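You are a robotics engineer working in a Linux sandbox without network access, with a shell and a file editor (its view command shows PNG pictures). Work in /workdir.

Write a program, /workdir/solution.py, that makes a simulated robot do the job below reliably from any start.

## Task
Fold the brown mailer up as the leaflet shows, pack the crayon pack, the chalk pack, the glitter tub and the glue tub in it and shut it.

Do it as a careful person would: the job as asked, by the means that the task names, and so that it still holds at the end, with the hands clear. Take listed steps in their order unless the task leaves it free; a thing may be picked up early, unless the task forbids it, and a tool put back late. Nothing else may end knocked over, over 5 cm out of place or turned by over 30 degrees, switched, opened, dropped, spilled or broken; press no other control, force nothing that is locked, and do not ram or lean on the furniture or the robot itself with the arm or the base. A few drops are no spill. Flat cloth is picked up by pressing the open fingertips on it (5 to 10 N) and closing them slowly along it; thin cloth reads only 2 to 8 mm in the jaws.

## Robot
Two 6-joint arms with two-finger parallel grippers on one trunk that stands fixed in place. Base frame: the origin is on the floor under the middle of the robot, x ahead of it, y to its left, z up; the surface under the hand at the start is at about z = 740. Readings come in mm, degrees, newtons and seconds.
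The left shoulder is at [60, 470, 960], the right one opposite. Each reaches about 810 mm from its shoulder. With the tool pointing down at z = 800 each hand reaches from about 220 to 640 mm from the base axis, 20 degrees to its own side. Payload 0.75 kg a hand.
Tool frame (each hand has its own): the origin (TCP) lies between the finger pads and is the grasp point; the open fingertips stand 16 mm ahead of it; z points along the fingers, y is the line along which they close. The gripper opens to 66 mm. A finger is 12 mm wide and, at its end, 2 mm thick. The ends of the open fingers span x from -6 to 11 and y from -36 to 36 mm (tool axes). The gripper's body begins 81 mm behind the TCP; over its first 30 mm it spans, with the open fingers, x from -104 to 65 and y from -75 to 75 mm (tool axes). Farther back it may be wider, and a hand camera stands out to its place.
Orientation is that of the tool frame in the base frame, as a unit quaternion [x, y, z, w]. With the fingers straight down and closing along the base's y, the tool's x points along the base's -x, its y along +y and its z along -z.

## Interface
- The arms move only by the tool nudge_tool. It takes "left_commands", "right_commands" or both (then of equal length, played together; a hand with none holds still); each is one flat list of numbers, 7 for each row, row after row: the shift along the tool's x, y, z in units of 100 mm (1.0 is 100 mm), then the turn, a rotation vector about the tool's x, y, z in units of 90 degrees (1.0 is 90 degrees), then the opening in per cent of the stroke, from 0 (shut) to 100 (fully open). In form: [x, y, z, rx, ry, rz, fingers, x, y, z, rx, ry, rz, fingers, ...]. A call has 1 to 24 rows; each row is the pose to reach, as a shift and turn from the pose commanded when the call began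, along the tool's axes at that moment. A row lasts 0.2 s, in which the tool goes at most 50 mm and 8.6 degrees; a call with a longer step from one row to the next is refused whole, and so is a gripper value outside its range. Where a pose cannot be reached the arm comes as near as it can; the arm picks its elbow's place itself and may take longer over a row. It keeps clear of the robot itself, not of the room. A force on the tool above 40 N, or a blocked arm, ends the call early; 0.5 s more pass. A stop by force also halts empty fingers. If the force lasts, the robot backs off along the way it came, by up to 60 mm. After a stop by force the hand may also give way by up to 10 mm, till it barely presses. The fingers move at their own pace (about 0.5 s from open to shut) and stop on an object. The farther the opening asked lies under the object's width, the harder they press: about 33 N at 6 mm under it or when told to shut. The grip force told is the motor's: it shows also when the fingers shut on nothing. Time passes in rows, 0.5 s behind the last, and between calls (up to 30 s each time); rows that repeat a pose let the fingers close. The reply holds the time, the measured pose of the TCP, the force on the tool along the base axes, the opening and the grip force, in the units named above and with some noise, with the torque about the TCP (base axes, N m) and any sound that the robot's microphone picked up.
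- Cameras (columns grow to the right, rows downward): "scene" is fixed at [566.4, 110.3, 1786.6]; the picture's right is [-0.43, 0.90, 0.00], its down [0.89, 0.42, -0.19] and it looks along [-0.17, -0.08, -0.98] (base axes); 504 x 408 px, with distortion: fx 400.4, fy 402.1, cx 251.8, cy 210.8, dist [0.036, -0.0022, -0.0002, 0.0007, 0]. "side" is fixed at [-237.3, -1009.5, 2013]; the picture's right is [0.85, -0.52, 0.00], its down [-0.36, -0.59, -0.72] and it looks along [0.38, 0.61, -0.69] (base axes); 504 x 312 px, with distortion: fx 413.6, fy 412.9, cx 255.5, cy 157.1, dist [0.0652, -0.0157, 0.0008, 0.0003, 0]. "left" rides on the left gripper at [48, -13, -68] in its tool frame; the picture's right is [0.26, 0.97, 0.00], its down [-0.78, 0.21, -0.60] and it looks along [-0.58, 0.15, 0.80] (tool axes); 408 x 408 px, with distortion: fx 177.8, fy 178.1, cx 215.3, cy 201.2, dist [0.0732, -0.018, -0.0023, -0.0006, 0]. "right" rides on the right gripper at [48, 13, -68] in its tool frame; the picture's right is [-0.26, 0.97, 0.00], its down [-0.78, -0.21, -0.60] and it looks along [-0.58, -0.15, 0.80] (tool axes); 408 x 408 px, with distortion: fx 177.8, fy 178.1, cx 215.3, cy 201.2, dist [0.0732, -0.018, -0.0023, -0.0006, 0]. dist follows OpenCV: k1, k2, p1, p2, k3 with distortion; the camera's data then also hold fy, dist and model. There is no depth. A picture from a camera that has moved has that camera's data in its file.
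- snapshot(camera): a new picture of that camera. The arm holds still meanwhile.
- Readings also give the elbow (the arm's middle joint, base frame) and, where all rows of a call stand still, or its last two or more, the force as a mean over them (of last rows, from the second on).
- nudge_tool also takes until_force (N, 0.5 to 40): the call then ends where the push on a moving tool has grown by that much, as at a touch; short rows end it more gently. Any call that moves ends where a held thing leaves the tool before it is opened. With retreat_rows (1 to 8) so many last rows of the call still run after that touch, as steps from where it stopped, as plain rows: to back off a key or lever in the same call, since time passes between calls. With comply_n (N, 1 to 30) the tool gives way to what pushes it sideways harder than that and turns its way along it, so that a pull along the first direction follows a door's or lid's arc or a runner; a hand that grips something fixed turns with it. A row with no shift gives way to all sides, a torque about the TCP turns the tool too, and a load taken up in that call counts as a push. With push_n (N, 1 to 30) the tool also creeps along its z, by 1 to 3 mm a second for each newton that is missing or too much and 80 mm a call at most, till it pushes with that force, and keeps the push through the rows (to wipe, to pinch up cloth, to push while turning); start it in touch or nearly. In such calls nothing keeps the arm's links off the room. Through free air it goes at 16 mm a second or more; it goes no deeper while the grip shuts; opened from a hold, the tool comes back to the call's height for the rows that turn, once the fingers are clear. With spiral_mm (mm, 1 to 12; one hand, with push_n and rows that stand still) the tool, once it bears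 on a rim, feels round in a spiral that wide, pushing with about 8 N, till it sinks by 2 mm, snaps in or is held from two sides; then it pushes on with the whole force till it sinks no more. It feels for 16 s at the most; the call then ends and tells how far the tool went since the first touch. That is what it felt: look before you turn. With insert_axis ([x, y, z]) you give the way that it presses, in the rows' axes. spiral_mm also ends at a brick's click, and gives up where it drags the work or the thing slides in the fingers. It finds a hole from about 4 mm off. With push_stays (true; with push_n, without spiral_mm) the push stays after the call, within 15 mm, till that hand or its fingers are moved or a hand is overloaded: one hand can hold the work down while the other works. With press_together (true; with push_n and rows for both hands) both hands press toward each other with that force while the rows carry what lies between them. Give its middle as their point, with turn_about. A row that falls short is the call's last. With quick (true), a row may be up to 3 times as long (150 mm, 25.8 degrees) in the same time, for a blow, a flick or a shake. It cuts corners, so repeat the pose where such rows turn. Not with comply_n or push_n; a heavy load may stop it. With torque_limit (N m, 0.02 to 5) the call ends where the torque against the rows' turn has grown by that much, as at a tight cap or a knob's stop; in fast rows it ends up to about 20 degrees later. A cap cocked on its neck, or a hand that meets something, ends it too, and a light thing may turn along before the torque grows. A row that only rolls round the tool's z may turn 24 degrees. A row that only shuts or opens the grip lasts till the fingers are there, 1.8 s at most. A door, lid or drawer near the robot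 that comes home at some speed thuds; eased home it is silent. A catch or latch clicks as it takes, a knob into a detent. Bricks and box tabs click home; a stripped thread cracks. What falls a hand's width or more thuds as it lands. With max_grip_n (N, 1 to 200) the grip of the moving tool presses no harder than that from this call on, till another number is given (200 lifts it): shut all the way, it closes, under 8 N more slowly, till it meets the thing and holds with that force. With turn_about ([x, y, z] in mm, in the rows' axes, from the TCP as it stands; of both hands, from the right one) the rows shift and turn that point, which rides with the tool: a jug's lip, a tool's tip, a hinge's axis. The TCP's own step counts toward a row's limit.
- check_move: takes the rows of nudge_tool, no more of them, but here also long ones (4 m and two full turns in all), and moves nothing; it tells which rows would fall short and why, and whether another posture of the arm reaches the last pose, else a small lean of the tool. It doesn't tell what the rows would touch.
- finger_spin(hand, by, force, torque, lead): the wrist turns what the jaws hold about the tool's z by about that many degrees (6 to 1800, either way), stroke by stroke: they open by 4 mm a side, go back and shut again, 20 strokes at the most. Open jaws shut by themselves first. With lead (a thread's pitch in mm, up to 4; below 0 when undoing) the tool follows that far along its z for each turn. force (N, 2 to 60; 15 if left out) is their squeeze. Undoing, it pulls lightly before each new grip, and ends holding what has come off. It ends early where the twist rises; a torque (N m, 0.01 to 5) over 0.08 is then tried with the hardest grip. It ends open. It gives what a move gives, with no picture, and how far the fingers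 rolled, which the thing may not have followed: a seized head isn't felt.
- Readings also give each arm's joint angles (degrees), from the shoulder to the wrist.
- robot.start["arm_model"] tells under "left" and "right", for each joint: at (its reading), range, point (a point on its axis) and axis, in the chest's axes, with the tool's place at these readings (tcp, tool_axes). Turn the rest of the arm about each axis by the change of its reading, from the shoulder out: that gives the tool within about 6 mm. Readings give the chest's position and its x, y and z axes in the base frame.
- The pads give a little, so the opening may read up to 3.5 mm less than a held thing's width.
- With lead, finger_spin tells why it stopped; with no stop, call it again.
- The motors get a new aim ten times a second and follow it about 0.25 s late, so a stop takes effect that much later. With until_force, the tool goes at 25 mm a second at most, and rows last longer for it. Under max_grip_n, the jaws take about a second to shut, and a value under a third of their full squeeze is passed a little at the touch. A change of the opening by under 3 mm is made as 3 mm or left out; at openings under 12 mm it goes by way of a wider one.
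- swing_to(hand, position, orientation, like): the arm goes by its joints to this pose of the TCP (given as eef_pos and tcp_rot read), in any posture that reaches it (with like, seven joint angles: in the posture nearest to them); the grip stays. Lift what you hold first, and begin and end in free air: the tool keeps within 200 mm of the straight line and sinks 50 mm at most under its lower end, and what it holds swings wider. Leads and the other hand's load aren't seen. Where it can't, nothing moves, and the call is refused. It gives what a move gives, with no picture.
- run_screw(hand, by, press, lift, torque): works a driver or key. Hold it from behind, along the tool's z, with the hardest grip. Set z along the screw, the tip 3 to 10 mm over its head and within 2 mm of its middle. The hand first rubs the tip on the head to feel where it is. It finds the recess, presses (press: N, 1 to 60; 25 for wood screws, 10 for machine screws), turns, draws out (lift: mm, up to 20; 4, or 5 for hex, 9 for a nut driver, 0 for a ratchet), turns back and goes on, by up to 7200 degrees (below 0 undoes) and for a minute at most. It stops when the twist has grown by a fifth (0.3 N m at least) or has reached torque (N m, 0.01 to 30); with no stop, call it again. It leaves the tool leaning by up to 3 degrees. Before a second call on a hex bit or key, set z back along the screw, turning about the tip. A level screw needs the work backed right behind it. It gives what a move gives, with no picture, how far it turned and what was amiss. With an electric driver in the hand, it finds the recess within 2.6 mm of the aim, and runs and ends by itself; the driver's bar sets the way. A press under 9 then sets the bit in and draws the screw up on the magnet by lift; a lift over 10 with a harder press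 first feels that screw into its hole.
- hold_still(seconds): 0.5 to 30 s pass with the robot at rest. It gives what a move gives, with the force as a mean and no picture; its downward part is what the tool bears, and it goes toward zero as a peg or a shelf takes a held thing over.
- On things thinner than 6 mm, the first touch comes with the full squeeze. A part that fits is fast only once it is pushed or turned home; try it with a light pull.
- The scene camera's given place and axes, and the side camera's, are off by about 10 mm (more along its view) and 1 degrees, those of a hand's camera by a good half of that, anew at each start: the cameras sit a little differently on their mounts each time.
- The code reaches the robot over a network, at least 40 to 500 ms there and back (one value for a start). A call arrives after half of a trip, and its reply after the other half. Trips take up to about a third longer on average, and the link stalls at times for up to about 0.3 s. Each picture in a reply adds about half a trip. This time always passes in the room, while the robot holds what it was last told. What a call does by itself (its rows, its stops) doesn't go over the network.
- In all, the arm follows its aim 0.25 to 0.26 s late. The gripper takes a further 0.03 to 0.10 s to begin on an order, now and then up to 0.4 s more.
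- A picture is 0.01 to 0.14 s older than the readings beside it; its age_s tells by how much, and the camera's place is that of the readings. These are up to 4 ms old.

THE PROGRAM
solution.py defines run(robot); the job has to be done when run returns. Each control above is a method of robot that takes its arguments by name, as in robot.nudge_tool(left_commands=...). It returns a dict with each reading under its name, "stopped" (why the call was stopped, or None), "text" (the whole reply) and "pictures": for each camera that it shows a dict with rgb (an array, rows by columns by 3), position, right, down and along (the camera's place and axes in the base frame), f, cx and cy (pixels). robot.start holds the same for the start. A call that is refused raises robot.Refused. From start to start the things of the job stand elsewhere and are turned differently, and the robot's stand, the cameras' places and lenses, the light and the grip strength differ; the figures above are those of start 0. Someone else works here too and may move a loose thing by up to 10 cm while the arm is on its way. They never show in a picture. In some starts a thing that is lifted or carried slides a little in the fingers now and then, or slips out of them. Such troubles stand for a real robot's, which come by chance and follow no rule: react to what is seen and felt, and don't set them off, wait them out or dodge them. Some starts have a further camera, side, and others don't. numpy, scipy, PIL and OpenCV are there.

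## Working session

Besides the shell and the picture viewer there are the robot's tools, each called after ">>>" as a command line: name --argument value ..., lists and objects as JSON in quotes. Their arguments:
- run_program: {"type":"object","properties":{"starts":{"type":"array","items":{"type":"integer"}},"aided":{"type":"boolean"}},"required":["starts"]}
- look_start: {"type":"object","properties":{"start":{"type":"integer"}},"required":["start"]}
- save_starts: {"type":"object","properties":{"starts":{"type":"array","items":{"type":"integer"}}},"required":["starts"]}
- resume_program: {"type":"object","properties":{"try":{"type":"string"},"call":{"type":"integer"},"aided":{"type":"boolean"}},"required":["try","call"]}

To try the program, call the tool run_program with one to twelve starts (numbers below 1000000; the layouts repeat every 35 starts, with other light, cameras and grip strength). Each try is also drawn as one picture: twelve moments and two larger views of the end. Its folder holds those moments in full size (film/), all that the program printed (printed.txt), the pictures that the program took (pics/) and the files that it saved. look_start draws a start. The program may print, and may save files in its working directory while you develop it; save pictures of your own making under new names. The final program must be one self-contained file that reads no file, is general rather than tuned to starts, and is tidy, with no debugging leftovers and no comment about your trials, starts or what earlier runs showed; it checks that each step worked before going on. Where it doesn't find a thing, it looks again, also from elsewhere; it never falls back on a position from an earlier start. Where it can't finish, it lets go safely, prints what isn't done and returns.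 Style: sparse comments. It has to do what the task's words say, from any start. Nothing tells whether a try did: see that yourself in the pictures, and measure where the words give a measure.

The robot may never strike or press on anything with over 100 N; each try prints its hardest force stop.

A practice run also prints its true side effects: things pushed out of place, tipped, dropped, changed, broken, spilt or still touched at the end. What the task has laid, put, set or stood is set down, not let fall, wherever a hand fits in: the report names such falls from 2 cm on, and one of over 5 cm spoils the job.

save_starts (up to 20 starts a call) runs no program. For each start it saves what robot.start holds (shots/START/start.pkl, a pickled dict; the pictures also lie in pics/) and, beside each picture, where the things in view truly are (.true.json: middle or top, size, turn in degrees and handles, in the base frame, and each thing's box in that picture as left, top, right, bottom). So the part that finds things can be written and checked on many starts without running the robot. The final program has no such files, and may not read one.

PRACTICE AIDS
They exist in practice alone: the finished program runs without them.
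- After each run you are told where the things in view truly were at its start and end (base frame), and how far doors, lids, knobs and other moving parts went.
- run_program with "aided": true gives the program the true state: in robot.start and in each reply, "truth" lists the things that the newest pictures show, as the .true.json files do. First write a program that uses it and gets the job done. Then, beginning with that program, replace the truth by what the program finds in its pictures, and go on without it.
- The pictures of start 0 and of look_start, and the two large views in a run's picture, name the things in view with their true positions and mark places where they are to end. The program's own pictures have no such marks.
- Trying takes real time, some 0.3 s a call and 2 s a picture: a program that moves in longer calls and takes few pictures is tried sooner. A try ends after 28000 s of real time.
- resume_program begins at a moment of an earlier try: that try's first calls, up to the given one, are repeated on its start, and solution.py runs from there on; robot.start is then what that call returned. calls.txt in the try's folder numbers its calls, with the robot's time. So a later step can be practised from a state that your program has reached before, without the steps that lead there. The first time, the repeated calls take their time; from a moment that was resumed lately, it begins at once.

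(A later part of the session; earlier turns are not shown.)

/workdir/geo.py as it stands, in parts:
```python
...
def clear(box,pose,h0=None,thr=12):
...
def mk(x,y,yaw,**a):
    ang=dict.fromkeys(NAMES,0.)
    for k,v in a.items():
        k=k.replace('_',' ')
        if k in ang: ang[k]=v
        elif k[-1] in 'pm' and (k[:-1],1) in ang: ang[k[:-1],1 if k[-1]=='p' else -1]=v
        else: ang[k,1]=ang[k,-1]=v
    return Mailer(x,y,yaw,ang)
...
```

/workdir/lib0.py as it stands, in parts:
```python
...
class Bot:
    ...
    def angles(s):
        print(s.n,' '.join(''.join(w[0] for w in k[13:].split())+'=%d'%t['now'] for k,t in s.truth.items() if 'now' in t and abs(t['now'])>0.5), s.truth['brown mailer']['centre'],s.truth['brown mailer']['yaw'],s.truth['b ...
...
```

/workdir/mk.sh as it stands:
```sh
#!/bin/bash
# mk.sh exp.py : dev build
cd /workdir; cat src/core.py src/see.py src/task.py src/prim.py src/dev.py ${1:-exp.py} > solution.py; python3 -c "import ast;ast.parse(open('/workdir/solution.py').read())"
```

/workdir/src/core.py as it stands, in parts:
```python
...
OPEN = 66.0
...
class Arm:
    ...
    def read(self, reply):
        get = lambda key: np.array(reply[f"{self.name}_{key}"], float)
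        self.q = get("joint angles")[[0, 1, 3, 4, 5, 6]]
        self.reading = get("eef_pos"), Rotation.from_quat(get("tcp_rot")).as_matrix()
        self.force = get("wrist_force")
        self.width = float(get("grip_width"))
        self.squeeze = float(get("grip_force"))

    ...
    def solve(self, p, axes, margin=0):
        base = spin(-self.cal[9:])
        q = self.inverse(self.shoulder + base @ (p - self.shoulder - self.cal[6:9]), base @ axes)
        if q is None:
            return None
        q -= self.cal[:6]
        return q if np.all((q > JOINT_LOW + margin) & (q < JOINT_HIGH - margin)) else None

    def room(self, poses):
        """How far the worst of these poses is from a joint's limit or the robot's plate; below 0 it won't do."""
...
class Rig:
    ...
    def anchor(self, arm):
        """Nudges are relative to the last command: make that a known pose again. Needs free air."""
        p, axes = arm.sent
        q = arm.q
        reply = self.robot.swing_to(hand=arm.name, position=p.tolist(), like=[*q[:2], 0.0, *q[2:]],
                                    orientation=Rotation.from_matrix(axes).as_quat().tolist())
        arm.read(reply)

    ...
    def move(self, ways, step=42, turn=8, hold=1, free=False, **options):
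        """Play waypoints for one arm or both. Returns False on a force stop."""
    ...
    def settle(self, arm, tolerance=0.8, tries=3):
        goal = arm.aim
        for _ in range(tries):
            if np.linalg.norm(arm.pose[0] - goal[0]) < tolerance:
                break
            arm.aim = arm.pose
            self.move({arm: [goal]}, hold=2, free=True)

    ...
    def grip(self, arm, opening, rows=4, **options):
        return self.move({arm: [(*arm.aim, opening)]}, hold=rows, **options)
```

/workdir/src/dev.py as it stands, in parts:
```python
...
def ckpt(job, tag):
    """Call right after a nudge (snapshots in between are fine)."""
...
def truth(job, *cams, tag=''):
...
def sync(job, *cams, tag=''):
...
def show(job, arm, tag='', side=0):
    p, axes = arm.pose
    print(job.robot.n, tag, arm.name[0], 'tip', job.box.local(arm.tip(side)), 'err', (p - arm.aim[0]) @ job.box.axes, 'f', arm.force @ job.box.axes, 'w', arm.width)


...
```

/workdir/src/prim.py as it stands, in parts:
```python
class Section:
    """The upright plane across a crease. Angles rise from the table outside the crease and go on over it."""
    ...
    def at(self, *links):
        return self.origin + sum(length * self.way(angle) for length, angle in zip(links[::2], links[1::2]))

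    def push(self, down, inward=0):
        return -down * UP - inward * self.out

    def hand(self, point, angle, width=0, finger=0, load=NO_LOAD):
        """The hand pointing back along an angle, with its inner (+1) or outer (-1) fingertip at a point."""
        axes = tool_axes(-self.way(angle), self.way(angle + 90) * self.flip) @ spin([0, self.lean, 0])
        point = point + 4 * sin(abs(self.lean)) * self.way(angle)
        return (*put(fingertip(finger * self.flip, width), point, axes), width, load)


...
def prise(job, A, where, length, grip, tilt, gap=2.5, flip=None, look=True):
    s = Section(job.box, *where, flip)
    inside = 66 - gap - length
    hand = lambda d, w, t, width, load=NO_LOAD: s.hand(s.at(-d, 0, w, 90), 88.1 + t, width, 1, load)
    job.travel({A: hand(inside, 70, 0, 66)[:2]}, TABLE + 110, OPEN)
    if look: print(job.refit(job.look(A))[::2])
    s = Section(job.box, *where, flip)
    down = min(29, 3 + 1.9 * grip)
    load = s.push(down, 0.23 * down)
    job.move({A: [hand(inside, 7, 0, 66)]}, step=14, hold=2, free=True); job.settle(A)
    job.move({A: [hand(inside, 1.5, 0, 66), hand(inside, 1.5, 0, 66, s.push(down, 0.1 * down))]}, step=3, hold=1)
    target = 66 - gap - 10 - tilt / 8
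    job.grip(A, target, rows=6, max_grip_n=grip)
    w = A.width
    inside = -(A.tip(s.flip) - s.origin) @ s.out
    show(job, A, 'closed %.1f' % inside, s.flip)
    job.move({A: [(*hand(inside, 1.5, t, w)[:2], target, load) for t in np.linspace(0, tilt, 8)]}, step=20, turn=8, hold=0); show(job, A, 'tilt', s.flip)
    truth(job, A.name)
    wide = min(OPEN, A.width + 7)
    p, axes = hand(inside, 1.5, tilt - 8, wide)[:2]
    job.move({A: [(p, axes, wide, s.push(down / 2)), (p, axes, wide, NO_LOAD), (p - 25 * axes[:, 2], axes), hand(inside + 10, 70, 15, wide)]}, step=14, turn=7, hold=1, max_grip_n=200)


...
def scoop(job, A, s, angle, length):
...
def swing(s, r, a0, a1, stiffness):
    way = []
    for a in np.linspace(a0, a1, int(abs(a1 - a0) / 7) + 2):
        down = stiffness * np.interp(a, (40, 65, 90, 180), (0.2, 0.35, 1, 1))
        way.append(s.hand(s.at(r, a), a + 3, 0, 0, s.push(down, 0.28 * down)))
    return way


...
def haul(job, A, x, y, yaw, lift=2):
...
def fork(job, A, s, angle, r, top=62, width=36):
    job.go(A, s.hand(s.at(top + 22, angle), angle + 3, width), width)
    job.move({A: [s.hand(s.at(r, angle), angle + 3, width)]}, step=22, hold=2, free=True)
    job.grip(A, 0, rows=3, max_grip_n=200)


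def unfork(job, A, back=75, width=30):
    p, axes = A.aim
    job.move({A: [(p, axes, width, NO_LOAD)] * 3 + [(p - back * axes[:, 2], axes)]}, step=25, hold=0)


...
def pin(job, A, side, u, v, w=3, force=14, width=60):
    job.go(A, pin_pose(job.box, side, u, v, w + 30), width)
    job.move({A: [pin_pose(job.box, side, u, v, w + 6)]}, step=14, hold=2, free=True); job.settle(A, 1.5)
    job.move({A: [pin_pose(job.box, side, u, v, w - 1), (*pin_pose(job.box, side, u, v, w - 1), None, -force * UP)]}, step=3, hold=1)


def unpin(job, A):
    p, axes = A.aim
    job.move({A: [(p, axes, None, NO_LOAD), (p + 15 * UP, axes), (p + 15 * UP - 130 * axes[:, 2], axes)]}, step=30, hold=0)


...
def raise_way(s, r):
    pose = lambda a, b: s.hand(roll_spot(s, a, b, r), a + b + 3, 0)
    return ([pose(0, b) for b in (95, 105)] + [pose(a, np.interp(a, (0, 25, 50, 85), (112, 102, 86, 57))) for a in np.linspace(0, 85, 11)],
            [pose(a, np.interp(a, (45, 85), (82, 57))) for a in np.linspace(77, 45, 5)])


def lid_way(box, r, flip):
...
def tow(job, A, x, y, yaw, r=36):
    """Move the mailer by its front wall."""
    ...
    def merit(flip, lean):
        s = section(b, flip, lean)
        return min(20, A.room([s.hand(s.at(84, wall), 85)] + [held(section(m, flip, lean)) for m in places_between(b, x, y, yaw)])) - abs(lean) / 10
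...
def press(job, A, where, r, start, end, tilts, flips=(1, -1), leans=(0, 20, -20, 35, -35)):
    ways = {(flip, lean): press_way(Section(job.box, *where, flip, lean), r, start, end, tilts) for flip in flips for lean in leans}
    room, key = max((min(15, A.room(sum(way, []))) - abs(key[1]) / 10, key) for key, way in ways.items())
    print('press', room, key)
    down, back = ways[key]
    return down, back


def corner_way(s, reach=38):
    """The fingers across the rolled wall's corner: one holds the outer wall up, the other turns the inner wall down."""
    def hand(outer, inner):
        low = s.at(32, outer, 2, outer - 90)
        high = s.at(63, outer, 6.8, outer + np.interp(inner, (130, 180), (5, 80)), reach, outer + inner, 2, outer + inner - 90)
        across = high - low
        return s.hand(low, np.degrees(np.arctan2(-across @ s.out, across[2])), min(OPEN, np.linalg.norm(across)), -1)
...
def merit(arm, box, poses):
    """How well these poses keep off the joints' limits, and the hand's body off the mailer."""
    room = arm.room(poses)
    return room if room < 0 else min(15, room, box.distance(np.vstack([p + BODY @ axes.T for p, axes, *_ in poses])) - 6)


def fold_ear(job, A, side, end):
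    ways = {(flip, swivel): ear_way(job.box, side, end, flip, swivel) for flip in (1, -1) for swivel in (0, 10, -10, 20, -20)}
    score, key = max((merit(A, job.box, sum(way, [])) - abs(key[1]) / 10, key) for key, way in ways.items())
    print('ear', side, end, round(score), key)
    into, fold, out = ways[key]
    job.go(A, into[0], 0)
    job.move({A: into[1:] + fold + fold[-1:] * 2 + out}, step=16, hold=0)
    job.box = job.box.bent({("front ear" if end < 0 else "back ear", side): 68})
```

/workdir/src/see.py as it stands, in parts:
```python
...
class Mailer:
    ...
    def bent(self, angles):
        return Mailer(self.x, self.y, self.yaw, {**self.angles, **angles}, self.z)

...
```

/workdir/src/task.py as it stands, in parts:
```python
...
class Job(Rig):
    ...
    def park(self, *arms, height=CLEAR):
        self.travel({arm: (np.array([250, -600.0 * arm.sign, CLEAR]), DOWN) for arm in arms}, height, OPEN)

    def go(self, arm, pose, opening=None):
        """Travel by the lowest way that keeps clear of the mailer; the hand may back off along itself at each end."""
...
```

>>> resume_program --try "031_start27" --call 97 --aided true

```text
start 27: the program ran to its end; ended at 349 s after 64 calls; force stops 0; side effects: kit box left front ear is still touched; picture: runs/051_start27/film.png
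truly, at the start (base frame, mm): brown mailer middle [369.0, 146.0, 741.0], turned -89.0 degrees; crayon pack middle [561.0, -310.0, 753.0], turned -171.0 degrees; brown mailer inside top [373.0, 146.0, 743.0], turned -89.0 degrees; chalk pack middle [481.0, -317.0, 753.0], turned -176.0 degrees; glitter tub middle [551.0, -210.0, 756.0], turned -174.0 degrees; glue tub middle [472.0, -218.0, 756.0], turned -174.0 degrees; brown mailer right outer wall middle [371.0, 11.0, 741.0], turned to 0.0 degrees (shut 90.0, open 0.0); brown mailer right wall top middle [372.0, -23.0, 741.0], turned to 0.0 degrees (shut 90.0, open 0.0); brown mailer right front ear middle [280.0, 17.0, 741.0], turned to -0.0 degrees (shut 90.0, open 0.0); brown mailer right inner wall middle [373.0, -58.0, 741.0], turned to 0.0 degrees (shut 90.0, open 0.0); brown mailer right back ear middle [463.0, 21.0, 741.0], turned to 0.0 degrees (shut 90.0, open 0.0); brown mailer front wall middle [276.0, 145.0, 741.0], turned to 0.0 degrees (shut 90.0, open 0.0); brown mailer back wall middle [462.0, 148.0, 741.0], turned to -0.0 degrees (shut 90.0, open 0.0); brown mailer right lid wing middle [556.0, 34.0, 741.0], turned to 0.0 degrees (shut 90.0, open 0.0); brown mailer lid middle [553.0, 150.0, 741.0], turned to -0.0 degrees (shut 90.0, open 0.0); brown mailer left outer wall middle [366.0, 281.0, 741.0], turned to 0.0 degrees (shut 90.0, open 0.0)
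truly, at the end (base frame, mm): brown mailer middle [342.0, 300.0, 742.0], turned -13.0 degrees; crayon pack middle [561.0, -310.0, 753.0], turned -171.0 degrees; brown mailer inside top [343.0, 304.0, 743.0], turned -13.0 degrees; chalk pack middle [481.0, -317.0, 753.0], turned -176.0 degrees; glitter tub middle [551.0, -210.0, 756.0], turned -174.0 degrees; glue tub middle [472.0, -218.0, 756.0], turned -174.0 degrees; brown mailer front wall middle [328.0, 238.0, 773.0], turned to 85.2 degrees (shut 90.0, open 0.0); brown mailer right front ear middle [452.0, 209.0, 772.0], turned to -1.1 degrees (shut 90.0, open 0.0); brown mailer right outer wall middle [474.0, 270.0, 742.0], turned to 0.3 degrees (shut 90.0, open 0.0); brown mailer right wall top middle [508.0, 262.0, 742.0], turned to 0.1 degrees (shut 90.0, open 0.0); brown mailer left front ear middle [204.0, 266.0, 772.0], turned to 0.7 degrees (shut 90.0, open 0.0); brown mailer right inner wall middle [541.0, 254.0, 742.0], turned to 0.0 degrees (shut 90.0, open 0.0); brown mailer back wall middle [363.0, 391.0, 742.0], turned to -0.1 degrees (shut 90.0, open 0.0); brown mailer right back ear middle [487.0, 361.0, 742.0], turned to 1.3 degrees (shut 90.0, open 0.0); brown mailer left outer wall middle [210.0, 330.0, 741.0], turned to -0.3 degrees (shut 90.0, open 0.0); brown mailer left wall top middle [176.0, 338.0, 741.0], turned to -0.1 degrees (shut 90.0, open 0.0)
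truly, parts that move: brown mailer right outer wall turns from 90 (shut) to 0 (open) degrees: 0 at the start, 0 to 1.2 on the way, 0.3 at the end; brown mailer right wall top turns from 90 (shut) to 0 (open) degrees: 0 at the start, 0 to 0.2 on the way, 0.1 at the end; brown mailer right front ear turns from 90 (shut) to 0 (open) degrees: -0 at the start, -7.5 to -0 on the way, -1.1 at the end; brown mailer right inner wall turns from 90 (shut) to 0 (open) degrees: 0 at the start, 0 to 0 on the way, 0 at the end; brown mailer right back ear turns from 90 (shut) to 0 (open) degrees: 0 at the start, 0 to 1.4 on the way, 1.3 at the end; brown mailer front wall turns from 90 (shut) to 0 (open) degrees: 0 at the start, 0 to 140.8 on the way, 85.2 at the end; brown mailer back wall turns from 90 (shut) to 0 (open) degrees: -0 at the start, -0.1 to 0.8 on the way, -0.1 at the end; brown mailer right lid wing turns from 90 (shut) to 0 (open) degrees: 0 at the start, 0 to 0 on the way, 0 at the end
resumed front up gap 0.2
100 set rfe=-1 rbe=1 fw=72 lfe=-1 | [365.0, 305.0, 742.0] -16.0 0
105 max 1 rfe=-7 rbe=1 fw=140 lfe=-7 | [367.0, 308.0, 741.0] -17.0 0
109 set rfe=-1 rbe=1 fw=77 lfe=-1 | [364.0, 302.0, 742.0] -15.0 0
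116 max 3 rfe=-7 rbe=1 fw=140 lfe=-7 | [361.0, 305.0, 741.0] -16.0 0
120 set row=1 rfe=-1 rbe=1 fw=80 lfe=-1 | [357.0, 301.0, 742.0] -14.0 0
127 max 4 rfe=-6 rbe=1 fw=140 lfe=-6 | [358.0, 305.0, 741.0] -16.0 0
131 set row=1 rfe=-1 rbe=1 fw=81 lfe=-1 | [353.0, 300.0, 742.0] -13.0 0
142 max 8 rfe=-8 rbe=1 fw=141 lfe=-8 | [348.0, 301.0, 741.0] -13.0 0
146 set rfe=-1 rbe=1 fw=82 lfe=-1 | [344.0, 298.0, 742.0] -12.0 0
157 max 8 rfe=-7 rbe=1 fw=141 lfe=-7 | [341.0, 301.0, 741.0] -13.0 0
161 set rfe=-1 rbe=1 fw=85 lfe=1 | [342.0, 300.0, 742.0] -13.0 0
```

```bash
cd /workdir
sed -n '/^def experiment/,$p' runs/038_start27/solution.py | head -20; cat runs/038_start27/printed.txt | cut -c1-140 | head; cat runs/040_start27/printed.txt | cut -c1-140;  cat runs/042_start27/printed.txt | cut -c1-140 | head -20; sed -n '/^def experiment/,$p' runs/030_start27/solution.py | head -30
```

```text
def experiment(job, tag):
    L, R = job.arms
    job.anchor(L)
    sync(job, 'left', 'scene')
    if tag == 'front up':
        prise(job, L, (0, 244.3, (0, 1)), 54.4, 14, 46)
        sync(job, 'left', 'scene', tag='set'); ckpt(job, 'tuck prised')
        prise(job, L, (108, 61.5, (0, 1)), 60, 15, 54, gap=3.2)
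        sync(job, 'left', 'scene', tag='set'); ckpt(job, 'back prised')
resumed front up gap 0.2
100  rfe=-1 rbe=1 fw=72 lfe=-1 | [365.0, 305.0, 742.0] -16.0 0
(array([-2. ,  2. , -0.3,  0.2, -0. , -0.1,  0. ]), 51)
106 closed 10.0 l tip [ -1.9 234.3   0.3] err [-1.8 -1.4 -3.1] f [-5.6  0.5 34.1] w 64.8
107 tilt l tip [ -1.8 234.1   2.5] err [-2. -2. -3.] f [ 3.2  7.  29.4] w 58.1
108  rbe=1 rlw=1 tf=50 | [367.0, 301.0, 742.0] -15.0 0
112 set rbe=1 rlw=1 tf=16 | [366.0, 291.0, 742.0] -15.0 0
CKPT tuck prised call 113 t 220
(array([ 1.6,  0.3,  0.1, -0.9, -0.4, -0.3, -0. ]), 65)
121 closed 2.7 l tip [108.1  58.8   1.7] err [-0.1 -1.4 -1.5] f [-0.1  2.9 33.5] w 62.6
resumed tuck prised gap 0.2
117  rbe=1 rlw=1 tf=16 | [366.0, 291.0, 742.0] -15.0 0
125 r 36 rbe=1 rlw=1 tf=81 | [366.0, 289.0, 742.0] -15.0 0
320.0 250.0
129  rbe=1 rlw=1 tf=81 | [316.0, 249.0, 742.0] -90.0 0
CKPT at S1 call 130 t 245
135 pin r tip [145.9  -8.9   5. ] err [ 0.1 -0.9  0.1] f [-7.3  4.3 16. ] w 59.9
136  l tip [ -1.8 237.1  95.2] err [-1.8 -0.5 -7.7] f [10.6 24.3 -3.5] w 1.8
138  rfe=-1 rbe=1 fw=71 rlw=1 l=10 tf=62 | [316.0, 250.0, 742.0] -90.0 0
139  l tip [ -2.  169.  186.1] err [-1.9  1.2 -3.1] f [ 8.4 19.2 -1.3] w 1.8
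141  rfe=-1 rbe=1 fw=71 rlw=1 l=11 tf=30 | [316.0, 250.0, 742.0] -90.0 0
142  l tip [ -1.8  32.5 219.8] err [-1.8  0.2  2.6] f [4.6 8.2 7.6] w 2.0
144  rfe=-1 rbe=1 fw=71 rlw=1 l=8 tf=1 | [316.0, 250.0, 741.0] -90.0 0
146  l tip [ -1.7 -53.7 190.8] err [-1.8 -3.1  2.8] f [8.4 2.6 4.5] w 2.0
148  rfe=-1 rbe=1 fw=71 rlw=1 l=8 tf=-5 | [316.0, 250.0, 741.0] -90.0 0
149  l tip [  -0.2 -128.3  110.5] err [-0.2 -1.2  0.5] f [2.7 0.9 5.4] w 2.0
151  rfe=-1 rbe=-4 fw=70 rlw=1 l=21 tf=-18 | [318.0, 251.0, 743.0] -89.0 1
155 set rfe=-1 rbe=-1 bw=70 rlw=1 l=7 tf=7 | [318.0, 249.0, 741.0] -90.0 0
CKPT back up call 156 t 280
resumed at S1 gap 0.7
137 let go rbe=1 rlw=1 tf=61 | [326.0, 240.0, 742.0] -89.0 0
(array([-2.4,  2.8, -0.1, -1.7,  0.4,  0.2,  0. ]), 75)
142 closed 4.1 l tip [-169.    -2.6    2.8] err [ 1.7 -2.5 -0.1] f [-3.2 -6.5 35.2] w 62.1
143 tilt l tip [-167.9   -2.     4.3] err [ 1.6 -2.1  0.6] f [-9.1 -7.6 33.3] w 60.1
144  fw=70 liw=43 lfe=-1 tf=61 | [328.0, 239.0, 742.0] -88.0 0
147 prised fw=70 liw=16 lfe=-1 tf=61 | [329.0, 239.0, 742.0] -88.0 0
161 set rfe=-1 rbe=-1 bw=64 l=5 tf=15 | [320.0, 240.0, 741.0] -87.0 0
CKPT back up call 162 t 315
ear -14.556215840945924 20
171 behind l tip [-146.5  -93.2   19.2] err [-8.6  1.   2.8] f [-21.1  -4.5  14.4] w 0.0
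173  row=1 rfe=-1 rbe=-1 fw=61 liw=16 lfe=-16 | [329.0, 233.0, 743.0] -88.0 1
176  rfe=-2 rbe=-1 fw=103 liw=16 lfe=-71 | [368.0, 223.0, 741.0] -99.0 0
177  l tip [-67.8 -41.5  37.2] err [7.3 0.6 2.3] f [-0.4  1.9  3.2] w 0.0
179  row=1 rfe=-1 rbe=-1 fw=99 bw=61 lfe=-124 | [374.0, 221.0, 743.0] -102.0 1
182 set row=1 rfe=-1 rbe=-1 liw=16 lfe=-66 | [375.0, 221.0, 743.0] -102.0 1
ear 15.0 0
184 behind l tip [-136.7   96.5   14.1] err [1.3 0.7 1.5] f [-1.   2.   3.8] w 0.0
186  row=1 rfe=-1 rbe=-1 liw=16 lbe=-1 | [374.0, 222.0, 743.0] -102.0 1
189  row=2 rfe=-1 rbe=-1 liw=16 lbe=46 | [373.0, 222.0, 745.0] -102.0 2
def experiment(job, tag):
    L, R = job.arms
    sync(job)
    b = job.box; g = Mailer(370, 300, -17)
    job.travel({L: slot_pose(b, 1, -20, 70)}, TABLE + 110, 100)
    print(job.refit([job.look(L)], spread=(6, 6, 2), reaches=(12, 8, 5, 3))[::2]); b = job.box
    job.move({L: [slot_pose(b, 1, -20, 8)]}, step=10, hold=2, free=True); job.settle(L)
    corner = lambda: job.box.local(L.pose[0] + L.pose[1] @ CORNER[1])
    job.move({L: [slot_pose(b, 1, -20, -1)]}, step=2, hold=2); print(corner(), L.force); job.look(L)
    job.grip(L, 30, rows=7, max_grip_n=8); print(corner(), L.force, L.width); job.look(L)
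    job.move({L: [slot_pose(b, 1, -20, 2)]}, step=2, hold=1); print(corner(), L.force, L.width)
    job.move({L: [slot_pose(Mailer(b.x + 15, b.y + 6, -57), 1, -20, 2), slot_pose(g, 1, -20, 2)]}, step=12, turn=4, hold=2); print(L.force, L.width)
    truth(job, 'left', 'scene')
    job.grip(L, 80, max_grip_n=200); job.shift(L, UP * 40)
    sync(job); ckpt(job, 'carried'); b = job.box
    at = lambda d: put(fingertip(), b(0, 0, 3) + d, tool_axes(-UP, b.v))
    job.travel({L: at(UP * 10)}, 0, 0); job.settle(L)
    for d in ((0, 0, -5), (0, 0, -10), (8, 0, -10), (-8, 0, -10), (0, 15, -10), (0, -15, -10), (0, 30, -10), (0, 50, -10), (0, 0, -10)):
        job.move({L: [at(np.array(d))]}, step=4, hold=2); print(d, L.tip() - b(0, 0, 3), L.force)
    truth(job, 'scene'); job.shift(L, UP * 40)
```

```bash
cd /workdir && cat > exp.py <<'E'
def experiment(job, tag):
    L, R = job.arms
    job.anchor(L)
    if tag == 'front up':
        sync(job, 'left', 'scene')
        s = Section(job.box, 45, -61.5, (0, -1))
        fork(job, L, s, job.box.angles['front'], 26)
        way = swing(s, 26, 75, 140, 7)
        for _ in range(4):
            way += swing(s, 26, 140, 140, 7) + swing(s, 26, 133, 100, 3) + swing(s, 26, 107, 140, 7)
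        job.move({L: way + way[-1:] * 3 + swing(s, 26, 133, 84, 0)}, hold=0); unfork(job, L, 65, 36)
        sync(job, 'left', 'scene', tag='worked')
        prise(job, L, (0, 244.3, (0, 1)), 54.4, 14, 46)
        sync(job, 'left', 'scene', tag='set')
        s = Section(job.box, 0, 244.3, (0, 1)); job.flip = s.flip
        r = scoop(job, L, s, job.box.angles['tuck'], 54.4)
        job.move({L: swing(s, r, 42, 80, 3)}, hold=1); job.box = job.box.bent({'tuck': 80})
        haul(job, L, 328, 240, -88, lift=5)
        s = Section(job.box, 0, 244.3, (0, 1), job.flip)
        job.move({L: swing(s, r, 84, 125, 5) + swing(s, r, 118, 80, 0)}, hold=0); unfork(job, L, 40, 40)
        sync(job, 'left', 'scene', tag='let go')
        prise(job, L, (-173.1, 0, (-1, 0)), 59.2, 11, 42, flip=-1)
        sync(job, 'left', 'scene', tag='prised')
        s = Section(job.box, 0, 244.3, (0, 1), job.flip)
        fork(job, L, s, 80, 36, top=44, width=50)
        job.anchor(R); pin(job, R, 1, 150, -8)
        up, over, back = lid_way(job.box, 36, job.flip)
        job.move({L: up}, step=25, hold=0); unpin(job, R)
        job.move({L: over + over[-1:] * 3 + back}, step=28, hold=0)
        unfork(job, L, 45); job.park(R, height=0)
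        sync(job, 'left', 'scene', tag='set'); ckpt(job, 'back up')
        tow(job, L, 385, 215, 85)
        sync(job, 'left', 'scene', tag='turned'); ckpt(job, 'turned')
    pin(job, R, -1, 150, 0)
    prise(job, L, (173.1, 0, (1, 0)), 59.2, 11, 42, flip=-1)
    sync(job, 'left', 'scene', tag='prised'); ckpt(job, 'B prised')
E
./mk.sh
```

```text
(no output)
```

>>> resume_program --try "031_start27" --call 97 --aided true

```text
start 27: the program ran to its end; ended at 295 s after 47 calls; force stops 1, the hardest at 41 N; side effects: kit box left roll is still touched; picture: runs/052_start27/film.png
truly, at the start (base frame, mm): brown mailer middle [369.0, 146.0, 741.0], turned -89.0 degrees; crayon pack middle [561.0, -310.0, 753.0], turned -171.0 degrees; brown mailer inside top [373.0, 146.0, 743.0], turned -89.0 degrees; chalk pack middle [481.0, -317.0, 753.0], turned -176.0 degrees; glitter tub middle [551.0, -210.0, 756.0], turned -174.0 degrees; glue tub middle [472.0, -218.0, 756.0], turned -174.0 degrees; brown mailer right outer wall middle [371.0, 11.0, 741.0], turned to 0.0 degrees (shut 90.0, open 0.0); brown mailer right wall top middle [372.0, -23.0, 741.0], turned to 0.0 degrees (shut 90.0, open 0.0); brown mailer right front ear middle [280.0, 17.0, 741.0], turned to -0.0 degrees (shut 90.0, open 0.0); brown mailer right inner wall middle [373.0, -58.0, 741.0], turned to 0.0 degrees (shut 90.0, open 0.0); brown mailer right back ear middle [463.0, 21.0, 741.0], turned to 0.0 degrees (shut 90.0, open 0.0); brown mailer front wall middle [276.0, 145.0, 741.0], turned to 0.0 degrees (shut 90.0, open 0.0); brown mailer back wall middle [462.0, 148.0, 741.0], turned to -0.0 degrees (shut 90.0, open 0.0); brown mailer right lid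 wing middle [556.0, 34.0, 741.0], turned to 0.0 degrees (shut 90.0, open 0.0); brown mailer lid middle [553.0, 150.0, 741.0], turned to -0.0 degrees (shut 90.0, open 0.0); brown mailer left outer wall middle [366.0, 281.0, 741.0], turned to 0.0 degrees (shut 90.0, open 0.0)
truly, at the end (base frame, mm): brown mailer middle [330.0, 236.0, 742.0], turned -87.0 degrees; crayon pack middle [561.0, -310.0, 753.0], turned -171.0 degrees; brown mailer inside top [334.0, 236.0, 743.0], turned -87.0 degrees; chalk pack middle [481.0, -317.0, 753.0], turned -176.0 degrees; glitter tub middle [551.0, -210.0, 756.0], turned -174.0 degrees; glue tub middle [472.0, -218.0, 756.0], turned -174.0 degrees; brown mailer left inner wall middle [320.0, 437.0, 756.0], turned to 25.5 degrees (shut 90.0, open 0.0); brown mailer left wall top middle [322.0, 406.0, 742.0], turned to 1.6 degrees (shut 90.0, open 0.0); brown mailer left outer wall middle [323.0, 371.0, 741.0], turned to -0.0 degrees (shut 90.0, open 0.0); brown mailer left front ear middle [256.0, 360.0, 771.0], turned to -1.1 degrees (shut 90.0, open 0.0); brown mailer left back ear middle [415.0, 368.0, 742.0], turned to 0.4 degrees (shut 90.0, open 0.0); brown mailer left lid wing middle [510.0, 360.0, 742.0], turned to 0.3 degrees (shut 90.0, open 0.0); brown mailer front wall middle [263.0, 233.0, 772.0], turned to 79.8 degrees (shut 90.0, open 0.0); brown mailer back wall middle [423.0, 240.0, 742.0], turned to -0.0 degrees (shut 90.0, open 0.0); brown mailer lid middle [514.0, 245.0, 742.0], turned to 0.1 degrees (shut 90.0, open 0.0); brown mailer tuck flap middle [587.0, 248.0, 766.0], turned to 61.5 degrees (shut 90.0, open 0.0)
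truly, parts that move: brown mailer right outer wall turns from 90 (shut) to 0 (open) degrees: 0 at the start, 0 to 0.6 on the way, 0.4 at the end; brown mailer right wall top turns from 90 (shut) to 0 (open) degrees: 0 at the start, 0 to 0.1 on the way, 0.1 at the end; brown mailer right front ear turns from 90 (shut) to 0 (open) degrees: -0 at the start, -5 to -0 on the way, -1.1 at the end; brown mailer right inner wall turns from 90 (shut) to 0 (open) degrees: 0 at the start, 0 to 0 on the way, 0 at the end; brown mailer right back ear turns from 90 (shut) to 0 (open) degrees: 0 at the start, 0 to 0.7 on the way, 0.6 at the end; brown mailer front wall turns from 90 (shut) to 0 (open) degrees: 0 at the start, 0 to 139.6 on the way, 79.8 at the end; brown mailer back wall turns from 90 (shut) to 0 (open) degrees: -0 at the start, -0.1 to -0 on the way, -0 at the end; brown mailer right lid wing turns from 90 (shut) to 0 (open) degrees: 0 at the start, 0 to 0.6 on the way, 0.6 at the end
resumed front up gap 0.2
100  rfe=-1 rbe=1 fw=72 lfe=-1 | [365.0, 305.0, 742.0] -16.0 0
110 worked rfe=-1 rbe=1 fw=81 lfe=-1 | [361.0, 302.0, 742.0] -15.0 0
(array([-1.8,  3. , -0.2, -0.2,  0.1, -0.1,  0. ]), 50)
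117 closed 9.1 l tip [ -0.2 235.2   0.9] err [-0.5 -1.  -2.3] f [ 0.2  5.4 35. ] w 63.7
118 tilt l tip [ -0.5 233.9   2.8] err [-0.9 -2.5 -2.3] f [-1.3  9.1 33.7] w 58.1
119  rbe=1 rlw=1 tf=49 | [364.0, 299.0, 742.0] -14.0 0
122 set rbe=1 rlw=1 tf=21 | [364.0, 297.0, 742.0] -14.0 0
135 let go rbe=1 rlw=1 tf=62 | [327.0, 238.0, 742.0] -88.0 0
(array([-2.5,  2.3, -0.3, -1.8,  0.2,  0.2,  0. ]), 74)
143 closed 3.6 l tip [-169.5    1.1    3.2] err [1.3 1.  0.2] f [-3.8 -3.5 35.6] w 61.9
STOP 144 stopped in row 8 (left hand): the force on the tool passed its limit at 41 N (the readings are from after the 
Traceback (most recent call last):
  File "solution.py", line 1177, in run
    experiment(job, tag)
    ~~~~~~~~~~^^^^^^^^^^
  File "solution.py", line 1202, in experiment
    prise(job, L, (-173.1, 0, (-1, 0)), 59.2, 11, 42, flip=-1)
    ~~~~~^^^^^^^^^^^^^^^^^^^^^^^^^^^^^^^^^^^^^^^^^^^^^^^^^^^^^
  File "solution.py", line 858, in prise
    job.move({A: [(*hand(inside, 1.5, t, w)[:2], target, load) for t in np.linspace(0, tilt, 8)]}, step=20, turn=8, hold=0); show(job, A, 'tilt', s.flip)
    ~~~~~~~~^^^^^^^^^^^^^^^^^^^^^^^^^^^^^^^^^^^^^^^^^^^^^^^^^^^^^^^^^^^^^^^^^^^^^^^^^^^^^^^^^^^^^^^^^^^^^^^^^^^^^^^^^^^^^^^
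  File "solution.py", line 1169, in logged_move
    if not ok: raise Failed('force stop')
               ^^^^^^^^^^^^^^^^^^^^^^^^^^
<run_path>.Failed: force stop
```

```bash
cd /workdir && python3 - <<'E'
s=open('src/prim.py').read()
s=s.replace("""    down = min(29, 3 + 1.9 * grip)
    load = s.push(down, 0.23 * down)
    job.move({A: [hand(inside, 7, 0, 66)]}, step=14, hold=2, free=True); job.settle(A)
    job.move({A: [hand(inside, 1.5, 0, 66), hand(inside, 1.5, 0, 66, s.push(down, 0.1 * down))]}, step=3, hold=1)
""","""    force = 16 + grip
    job.move({A: [hand(inside, 7, 0, 66)]}, step=14, hold=2, free=True); job.settle(A)
    job.move({A: [hand(inside, 1.5, 0, 66), hand(inside, 1.5, 0, 66, s.push(14, 2))]}, step=3, hold=2)
    down = 14 + force - A.force[2]; print('bears %.1f' % A.force[2])
    load = s.push(down, 0.2 * force)
    job.move({A: [hand(inside, 1.5, 0, 66, s.push(down, 0.09 * force))]}, hold=0)
""")
open('src/prim.py','w').write(s)
s=open('exp.py').read()
s=s.replace("""        sync(job, 'left', 'scene', tag='let go')
""","""        sync(job, 'left', 'scene', tag='let go'); ckpt(job, 'at S1')
    if tag in ('front up', 'at S1'):
""")
open('exp.py','w').write(s)
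E
./mk.sh
```

```text
(no output)
```

>>> resume_program --try "031_start27" --call 97 --aided true

```text
start 27: the program ran to its end; ended at 404 s after 99 calls; force stops 0; side effects: kit box left side is still touched; picture: runs/053_start27/film.png
truly, at the start (base frame, mm): brown mailer middle [369.0, 146.0, 741.0], turned -89.0 degrees; crayon pack middle [561.0, -310.0, 753.0], turned -171.0 degrees; brown mailer inside top [373.0, 146.0, 743.0], turned -89.0 degrees; chalk pack middle [481.0, -317.0, 753.0], turned -176.0 degrees; glitter tub middle [551.0, -210.0, 756.0], turned -174.0 degrees; glue tub middle [472.0, -218.0, 756.0], turned -174.0 degrees; brown mailer right outer wall middle [371.0, 11.0, 741.0], turned to 0.0 degrees (shut 90.0, open 0.0); brown mailer right wall top middle [372.0, -23.0, 741.0], turned to 0.0 degrees (shut 90.0, open 0.0); brown mailer right front ear middle [280.0, 17.0, 741.0], turned to -0.0 degrees (shut 90.0, open 0.0); brown mailer right inner wall middle [373.0, -58.0, 741.0], turned to 0.0 degrees (shut 90.0, open 0.0); brown mailer right back ear middle [463.0, 21.0, 741.0], turned to 0.0 degrees (shut 90.0, open 0.0); brown mailer front wall middle [276.0, 145.0, 741.0], turned to 0.0 degrees (shut 90.0, open 0.0); brown mailer back wall middle [462.0, 148.0, 741.0], turned to -0.0 degrees (shut 90.0, open 0.0); brown mailer right lid wing middle [556.0, 34.0, 741.0], turned to 0.0 degrees (shut 90.0, open 0.0); brown mailer lid middle [553.0, 150.0, 741.0], turned to -0.0 degrees (shut 90.0, open 0.0); brown mailer left outer wall middle [366.0, 281.0, 741.0], turned to 0.0 degrees (shut 90.0, open 0.0)
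truly, at the end (base frame, mm): brown mailer middle [384.0, 212.0, 742.0], turned 84.0 degrees; crayon pack middle [561.0, -310.0, 753.0], turned -171.0 degrees; brown mailer inside top [380.0, 212.0, 743.0], turned 84.0 degrees; chalk pack middle [481.0, -317.0, 753.0], turned -176.0 degrees; glitter tub middle [551.0, -210.0, 756.0], turned -174.0 degrees; glue tub middle [472.0, -218.0, 756.0], turned -174.0 degrees; brown mailer left wall top middle [367.0, 43.0, 741.0], turned to 0.3 degrees (shut 90.0, open 0.0); brown mailer left outer wall middle [370.0, 78.0, 741.0], turned to -0.0 degrees (shut 90.0, open 0.0); brown mailer left inner wall middle [363.0, 10.0, 750.0], turned to 16.2 degrees (shut 90.0, open 0.0); brown mailer left front ear middle [438.0, 78.0, 771.0], turned to -1.0 degrees (shut 90.0, open 0.0); brown mailer left back ear middle [296.0, 93.0, 769.0], turned to -1.2 degrees (shut 90.0, open 0.0); brown mailer right inner wall middle [405.0, 414.0, 750.0], turned to 16.0 degrees (shut 90.0, open 0.0); brown mailer right wall top middle [402.0, 381.0, 742.0], turned to 0.1 degrees (shut 90.0, open 0.0); brown mailer right outer wall middle [398.0, 346.0, 742.0], turned to -0.0 degrees (shut 90.0, open 0.0); brown mailer right front ear middle [464.0, 332.0, 771.0], turned to -1.0 degrees (shut 90.0, open 0.0); brown mailer right back ear middle [323.0, 346.0, 769.0], turned to -1.2 degrees (shut 90.0, open 0.0)
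truly, parts that move: brown mailer right outer wall turns from 90 (shut) to 0 (open) degrees: 0 at the start, -0.1 to 0.8 on the way, -0 at the end; brown mailer right wall top turns from 90 (shut) to 0 (open) degrees: 0 at the start, 0 to 1 on the way, 0.1 at the end; brown mailer right front ear turns from 90 (shut) to 0 (open) degrees: -0 at the start, -5.1 to -0 on the way, -1 at the end; brown mailer right inner wall turns from 90 (shut) to 0 (open) degrees: 0 at the start, 0 to 42.4 on the way, 16 at the end; brown mailer right back ear turns from 90 (shut) to 0 (open) degrees: 0 at the start, -1.2 to 0.7 on the way, -1.2 at the end; brown mailer front wall turns from 90 (shut) to 0 (open) degrees: 0 at the start, 0 to 139.9 on the way, 80.5 at the end; brown mailer back wall turns from 90 (shut) to 0 (open) degrees: -0 at the start, -0.2 to 92.3 on the way, 64.5 at the end; brown mailer right lid wing turns from 90 (shut) to 0 (open) degrees: 0 at the start, 0 to 0.7 on the way, 0.6 at the end
resumed front up gap 0.2
100  rfe=-1 rbe=1 fw=72 lfe=-1 | [365.0, 305.0, 742.0] -16.0 0
110 worked rfe=-1 rbe=1 fw=81 lfe=-1 | [361.0, 303.0, 742.0] -15.0 0
(array([-2.1,  2.2, -0.2, -0.2,  0.1, -0.1,  0. ]), 50)
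bears 18.4
118 closed 9.5 l tip [ -1.3 234.8   0.9] err [-1.4 -1.2 -2.4] f [ 1.5  5.3 30.6] w 64.1
119 tilt l tip [ -1.2 234.    2.8] err [-1.5 -2.3 -2.6] f [-1.2  5.8 29.8] w 57.8
120  rbe=1 rlw=1 tf=49 | [365.0, 298.0, 742.0] -14.0 0
123 set rbe=1 rlw=1 tf=21 | [364.0, 298.0, 742.0] -14.0 0
136 let go rbe=1 rlw=1 tf=62 | [328.0, 236.0, 742.0] -88.0 0
CKPT at S1 call 137 t 275
(array([-2.3,  2.4, -0.3, -1.7,  0.3,  0.2,  0. ]), 74)
bears 22.3
144 closed 3.6 l tip [-169.5    0.1    3. ] err [ 1.3  0.1 -0.1] f [-1.4 -0.7 25.8] w 61.9
145 tilt l tip [-167.8    0.9    4.3] err [2.1 0.6 0.5] f [-8.6 -7.9 31.6] w 59.8
146  fw=80 liw=42 lfe=-1 tf=62 | [331.0, 234.0, 742.0] -87.0 0
149 prised fw=80 liw=16 lfe=-1 tf=62 | [331.0, 234.0, 742.0] -87.0 0
166 set row=1 rfe=-1 rbe=-1 fw=79 bw=67 rlw=1 l=6 lbe=-1 tf=15 | [324.0, 238.0, 741.0] -87.0 0
CKPT back up call 167 t 342
tow 20.0 1 0
176 turned rfe=-1 rbe=-1 fw=81 bw=64 rlw=1 l=6 lfe=-1 lbe=-1 | [384.0, 212.0, 741.0] 84.0 0
CKPT turned call 177 t 365
(array([-1.7,  2.9, -0.3, -1.1, -0. , -0.1,  0. ]), 43)
bears 17.8
190 closed 4.3 l tip [168.8  -0.8   2.2] err [-1.6 -0.5 -0.8] f [ 3.8 -4.8 26.8] w 62.5
191 tilt l tip [169.   -1.1   3.5] err [-0.  -1.1 -0.4] f [ 9.8  6.5 28.6] w 60.5
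192  rwt=1 rfe=-1 riw=42 rbe=-1 liw=16 lfe=-1 lbe=-1 | [384.0, 212.0, 742.0] 84.0 0
195 prised rfe=-1 riw=16 rbe=-1 liw=16 lfe=-1 lbe=-1 | [384.0, 212.0, 742.0] 84.0 0
CKPT B prised call 196 t 404
```

```bash
cd /workdir && cp exp.py old/exp_053.py
python3 - <<'E'
s=open('src/prim.py').read()
s=s.replace("""    job.move({A: into[1:] + fold + fold[-1:] * 2 + out}, step=16, hold=0)
""","""    again = fold[-1:] * 2 + fold[-2:-6:-1] + fold[-4:]
    job.move({A: into[1:] + fold + again * 3 + fold[-1:] * 3 + out}, step=16, hold=0)
""")
s+='''

def stand_front(job, A, r=40):
    s = Section(job.box, 30, -61.5, (0, -1))
    wall = job.box.angles["front"]
    job.go(A, s.hand(s.at(88, wall), 85, 50), 50)
    job.move({A: [s.hand(s.at(r + 2, wall), 85, 50)]}, step=22, hold=1, free=True)
    job.move({A: [s.hand(s.at(r, 93), 92, 0)]}, step=4, hold=3, max_grip_n=200)
    unfork(job, A, 60, 44)


def hold_back(job, A, side, r=45):
    s = Section(job.box, 114 * side, 61.5, (0, 1), side, -65)
    wall = job.box.angles["back"]
    p, axes = s.hand(s.at(r, wall), wall + 2, 50)[:2]
    job.go(A, (p - 62 * axes[:, 2], axes), 50)
    job.move({A: [(p, axes)]}, step=22, hold=2, free=True)
    job.move({A: [(p, axes, 0)] * 3 + [s.hand(s.at(r, a), a + 2) for a in np.linspace(wall, 90, 5)]}, hold=2, max_grip_n=200)
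    job.box = job.box.bent({"back": 90})
'''
open('src/prim.py','w').write(s)
E
cat > exp.py <<'E'
def experiment(job, tag):
    L, R = job.arms
    job.anchor(L)
    if tag == 'B prised':
        for end in (-1, 1):
            fold_ear(job, L, 1, end); sync(job, 'left', 'scene', tag='set')
        s3 = Section(job.box, 173.1, 0, (1, 0), -1)
        r = scoop(job, L, s3, job.box.angles['inner', 1], 59.2)
        job.move({L: swing(s3, r, 42, 105, 2) + swing(s3, r, 95, 55, 0)}, hold=0); unfork(job, L, 45, 24)
        job.box = job.box.bent({('inner', 1): 43})
        down, back = press(job, L, (173.1, 0, (1, 0)), 42, 50, 166, ((50, 120, 166), (40, 58, 62)), flips=(-1,))
        job.go(L, down[0], 0)
        job.move({L: down[1:] + down[-1:] * 3 + back}, step=12, hold=0)
        job.box = job.box.bent({('inner', 1): 80})
        s3 = Section(job.box, 173.1, 0, (1, 0), -1); s1 = Section(job.box, 103.3, 0, (1, 0), -1)
        fork(job, L, s3, 85, 30, top=59)
        up, ease = raise_way(s1, 30)
        job.move({L: up}, step=14, hold=1); truth(job, 'left', 'scene')
        job.move({L: ease}, step=14, hold=0); unfork(job, L, 50, 30)
        sync(job, 'left', 'scene', tag='raised'); ckpt(job, 'raised')
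        stand_front(job, L); sync(job, 'left', 'scene', tag='stood')
        unpin(job, R); job.anchor(R); hold_back(job, R, -1); show(job, R); sync(job, 'right', 'left', 'scene', tag='held'); ckpt(job, 'held')
    s = Section(job.box, 103.3, -22, (1, 0), -1, 8)
    rise, shut = corner_way(s); print(L.room(rise + shut), merit(L, job.box, shut))
    job.go(L, rise[0], OPEN)
    for part in (rise[1:], shut[:2], shut[2:4], shut[4:6], shut[6:8], shut[8:]):
        job.move({L: part}, step=8, hold=3, max_grip_n=15); show(job, L, '%.0f' % L.squeeze, s.flip); truth(job, 'left', 'right')
    ckpt(job, 'pinched')
    job.grip(L, 0, max_grip_n=200); show(job, L, '%.0f' % L.squeeze); truth(job, 'left', 'right')
    unfork(job, L, 70, 40)
    sync(job, 'left', 'scene', tag='set'); ckpt(job, 'rolled')
E
./mk.sh; cat > tmp/g3.py <<'E'
exec(open('/workdir/geo.py').read())
b=mk(384,212,84,front=80,back=64,front_earp=75,back_earp=75,innerm=16,lid=6,tuck=15,outerp=39,innerp=80)
s=Section(b,-114,61.5,(0,1),-1,-65)
for a in (64,90):
    h=s.hand(s.at(45,a),a+2,50); print(R.room([h]),R.solve(*h[:2]),clear(b.bent({'back':a}),h,thr=20))
b=b.bent({'back':90})
for v,lean in ((-10,0),(-22,8),(-22,16),(-30,0)):
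    s=Section(b,103.3,v,(1,0),-1,lean); rise,shut=corner_way(s); print(v,lean,L.room(rise+shut),[clear(b,h) for h in (rise[1],rise[-1],shut[4],shut[-1])])
E
python3 tmp/g3.py
```

```text
-8.196233363716203 [ 66.2  46.6  99.9 168.4  34.2 160.7] cam/table 15, cam/inner- 14
21.249589506432613 [  58.5   47.3   94.2  132.6   33.2 -147.4] cam/inner- 10
-10 0 34.258715526690416 ['', 'cam/wing+ 0', 'cam/wing+ 0', 'body/tuck 6, cam/lid 0, cam/wing+ 4']
-22 8 30.527071225890637 ['', '', '', '']
-22 16 26.23155091084446 ['', '', '', 'rail/front 11']
-30 0 33.05932165169921 ['', '', '', '']
```

```bash
cd /workdir && cat > tmp/g3.py <<'E'
exec(open('/workdir/geo.py').read())
for x,y,yaw in ((384,212,84),(400,212,90),(384,310,84),(400,310,90)):
  b=mk(x,y,yaw,front=80,back=64,front_earp=75,back_earp=75,innerm=16,lid=6,tuck=15,outerp=39,innerp=80)
  for lean in (-65,-58,-50):
    s=Section(b,-116,61.5,(0,1),-1,lean); o=[]
    for a,t,d in ((64,88,62),(64,88,0),(90,92,0)):
        p,ax,*_=s.hand(s.at(45,a),t,50); h=(p-d*ax[:,2],ax,50); o.append('%.0f %s'%(R.room([h]),clear(b.bent({'back':a}),h,thr=16)))
    print(x,y,yaw,lean,o)
E
python3 tmp/g3.py
```

```text
384 212 84 -65 ['9 ', '12 cam/inner- 7', '21 cam/inner- 9']
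384 212 84 -58 ['12 ', '16 ', '19 ']
384 212 84 -50 ['11 ', '9 ', '14 ']
400 212 90 -65 ['21 ', '20 cam/inner- 7', '19 cam/inner- 9']
400 212 90 -58 ['26 ', '22 ', '21 ']
400 212 90 -50 ['19 ', '17 ', '21 ']
384 310 84 -65 ['10 ', '10 cam/inner- 7', '9 cam/inner- 9']
384 310 84 -58 ['10 ', '7 ', '9 ']
384 310 84 -50 ['9 ', '10 ', '8 ']
400 310 90 -65 ['19 ', '8 cam/inner- 7', '6 cam/inner- 9']
400 310 90 -58 ['19 ', '9 ', '6 ']
400 310 90 -50 ['18 ', '8 ', '5 ']
```

```bash
cd /workdir && python3 - <<'E'
s=open('src/prim.py').read()
s=s.replace("Section(job.box, 114 * side, 61.5, (0, 1), side, -65)","Section(job.box, 116 * side, 61.5, (0, 1), side, -58)")
s=s.replace("p, axes = s.hand(s.at(r, wall), wall + 2, 50)[:2]\n    job.go(A, (p - 62 * axes[:, 2], axes), 50)","p, axes = s.hand(s.at(r, wall), 88)[:2]\n    job.go(A, (p - 62 * axes[:, 2], axes), 60)")
s=s.replace("job.move({A: [(p, axes, 0)] * 3 + [s.hand(s.at(r, a), a + 2) for a in np.linspace(wall, 90, 5)]}, hold=2, max_grip_n=200)",
"job.move({A: [s.hand(s.at(r, a), 90, w) for a, w in zip(np.linspace(wall, 90, 6), (44, 34, 26, 18, 12, 0))]}, hold=3, max_grip_n=200)")
open('src/prim.py','w').write(s)
E
./mk.sh
```

```text
(no output)
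```

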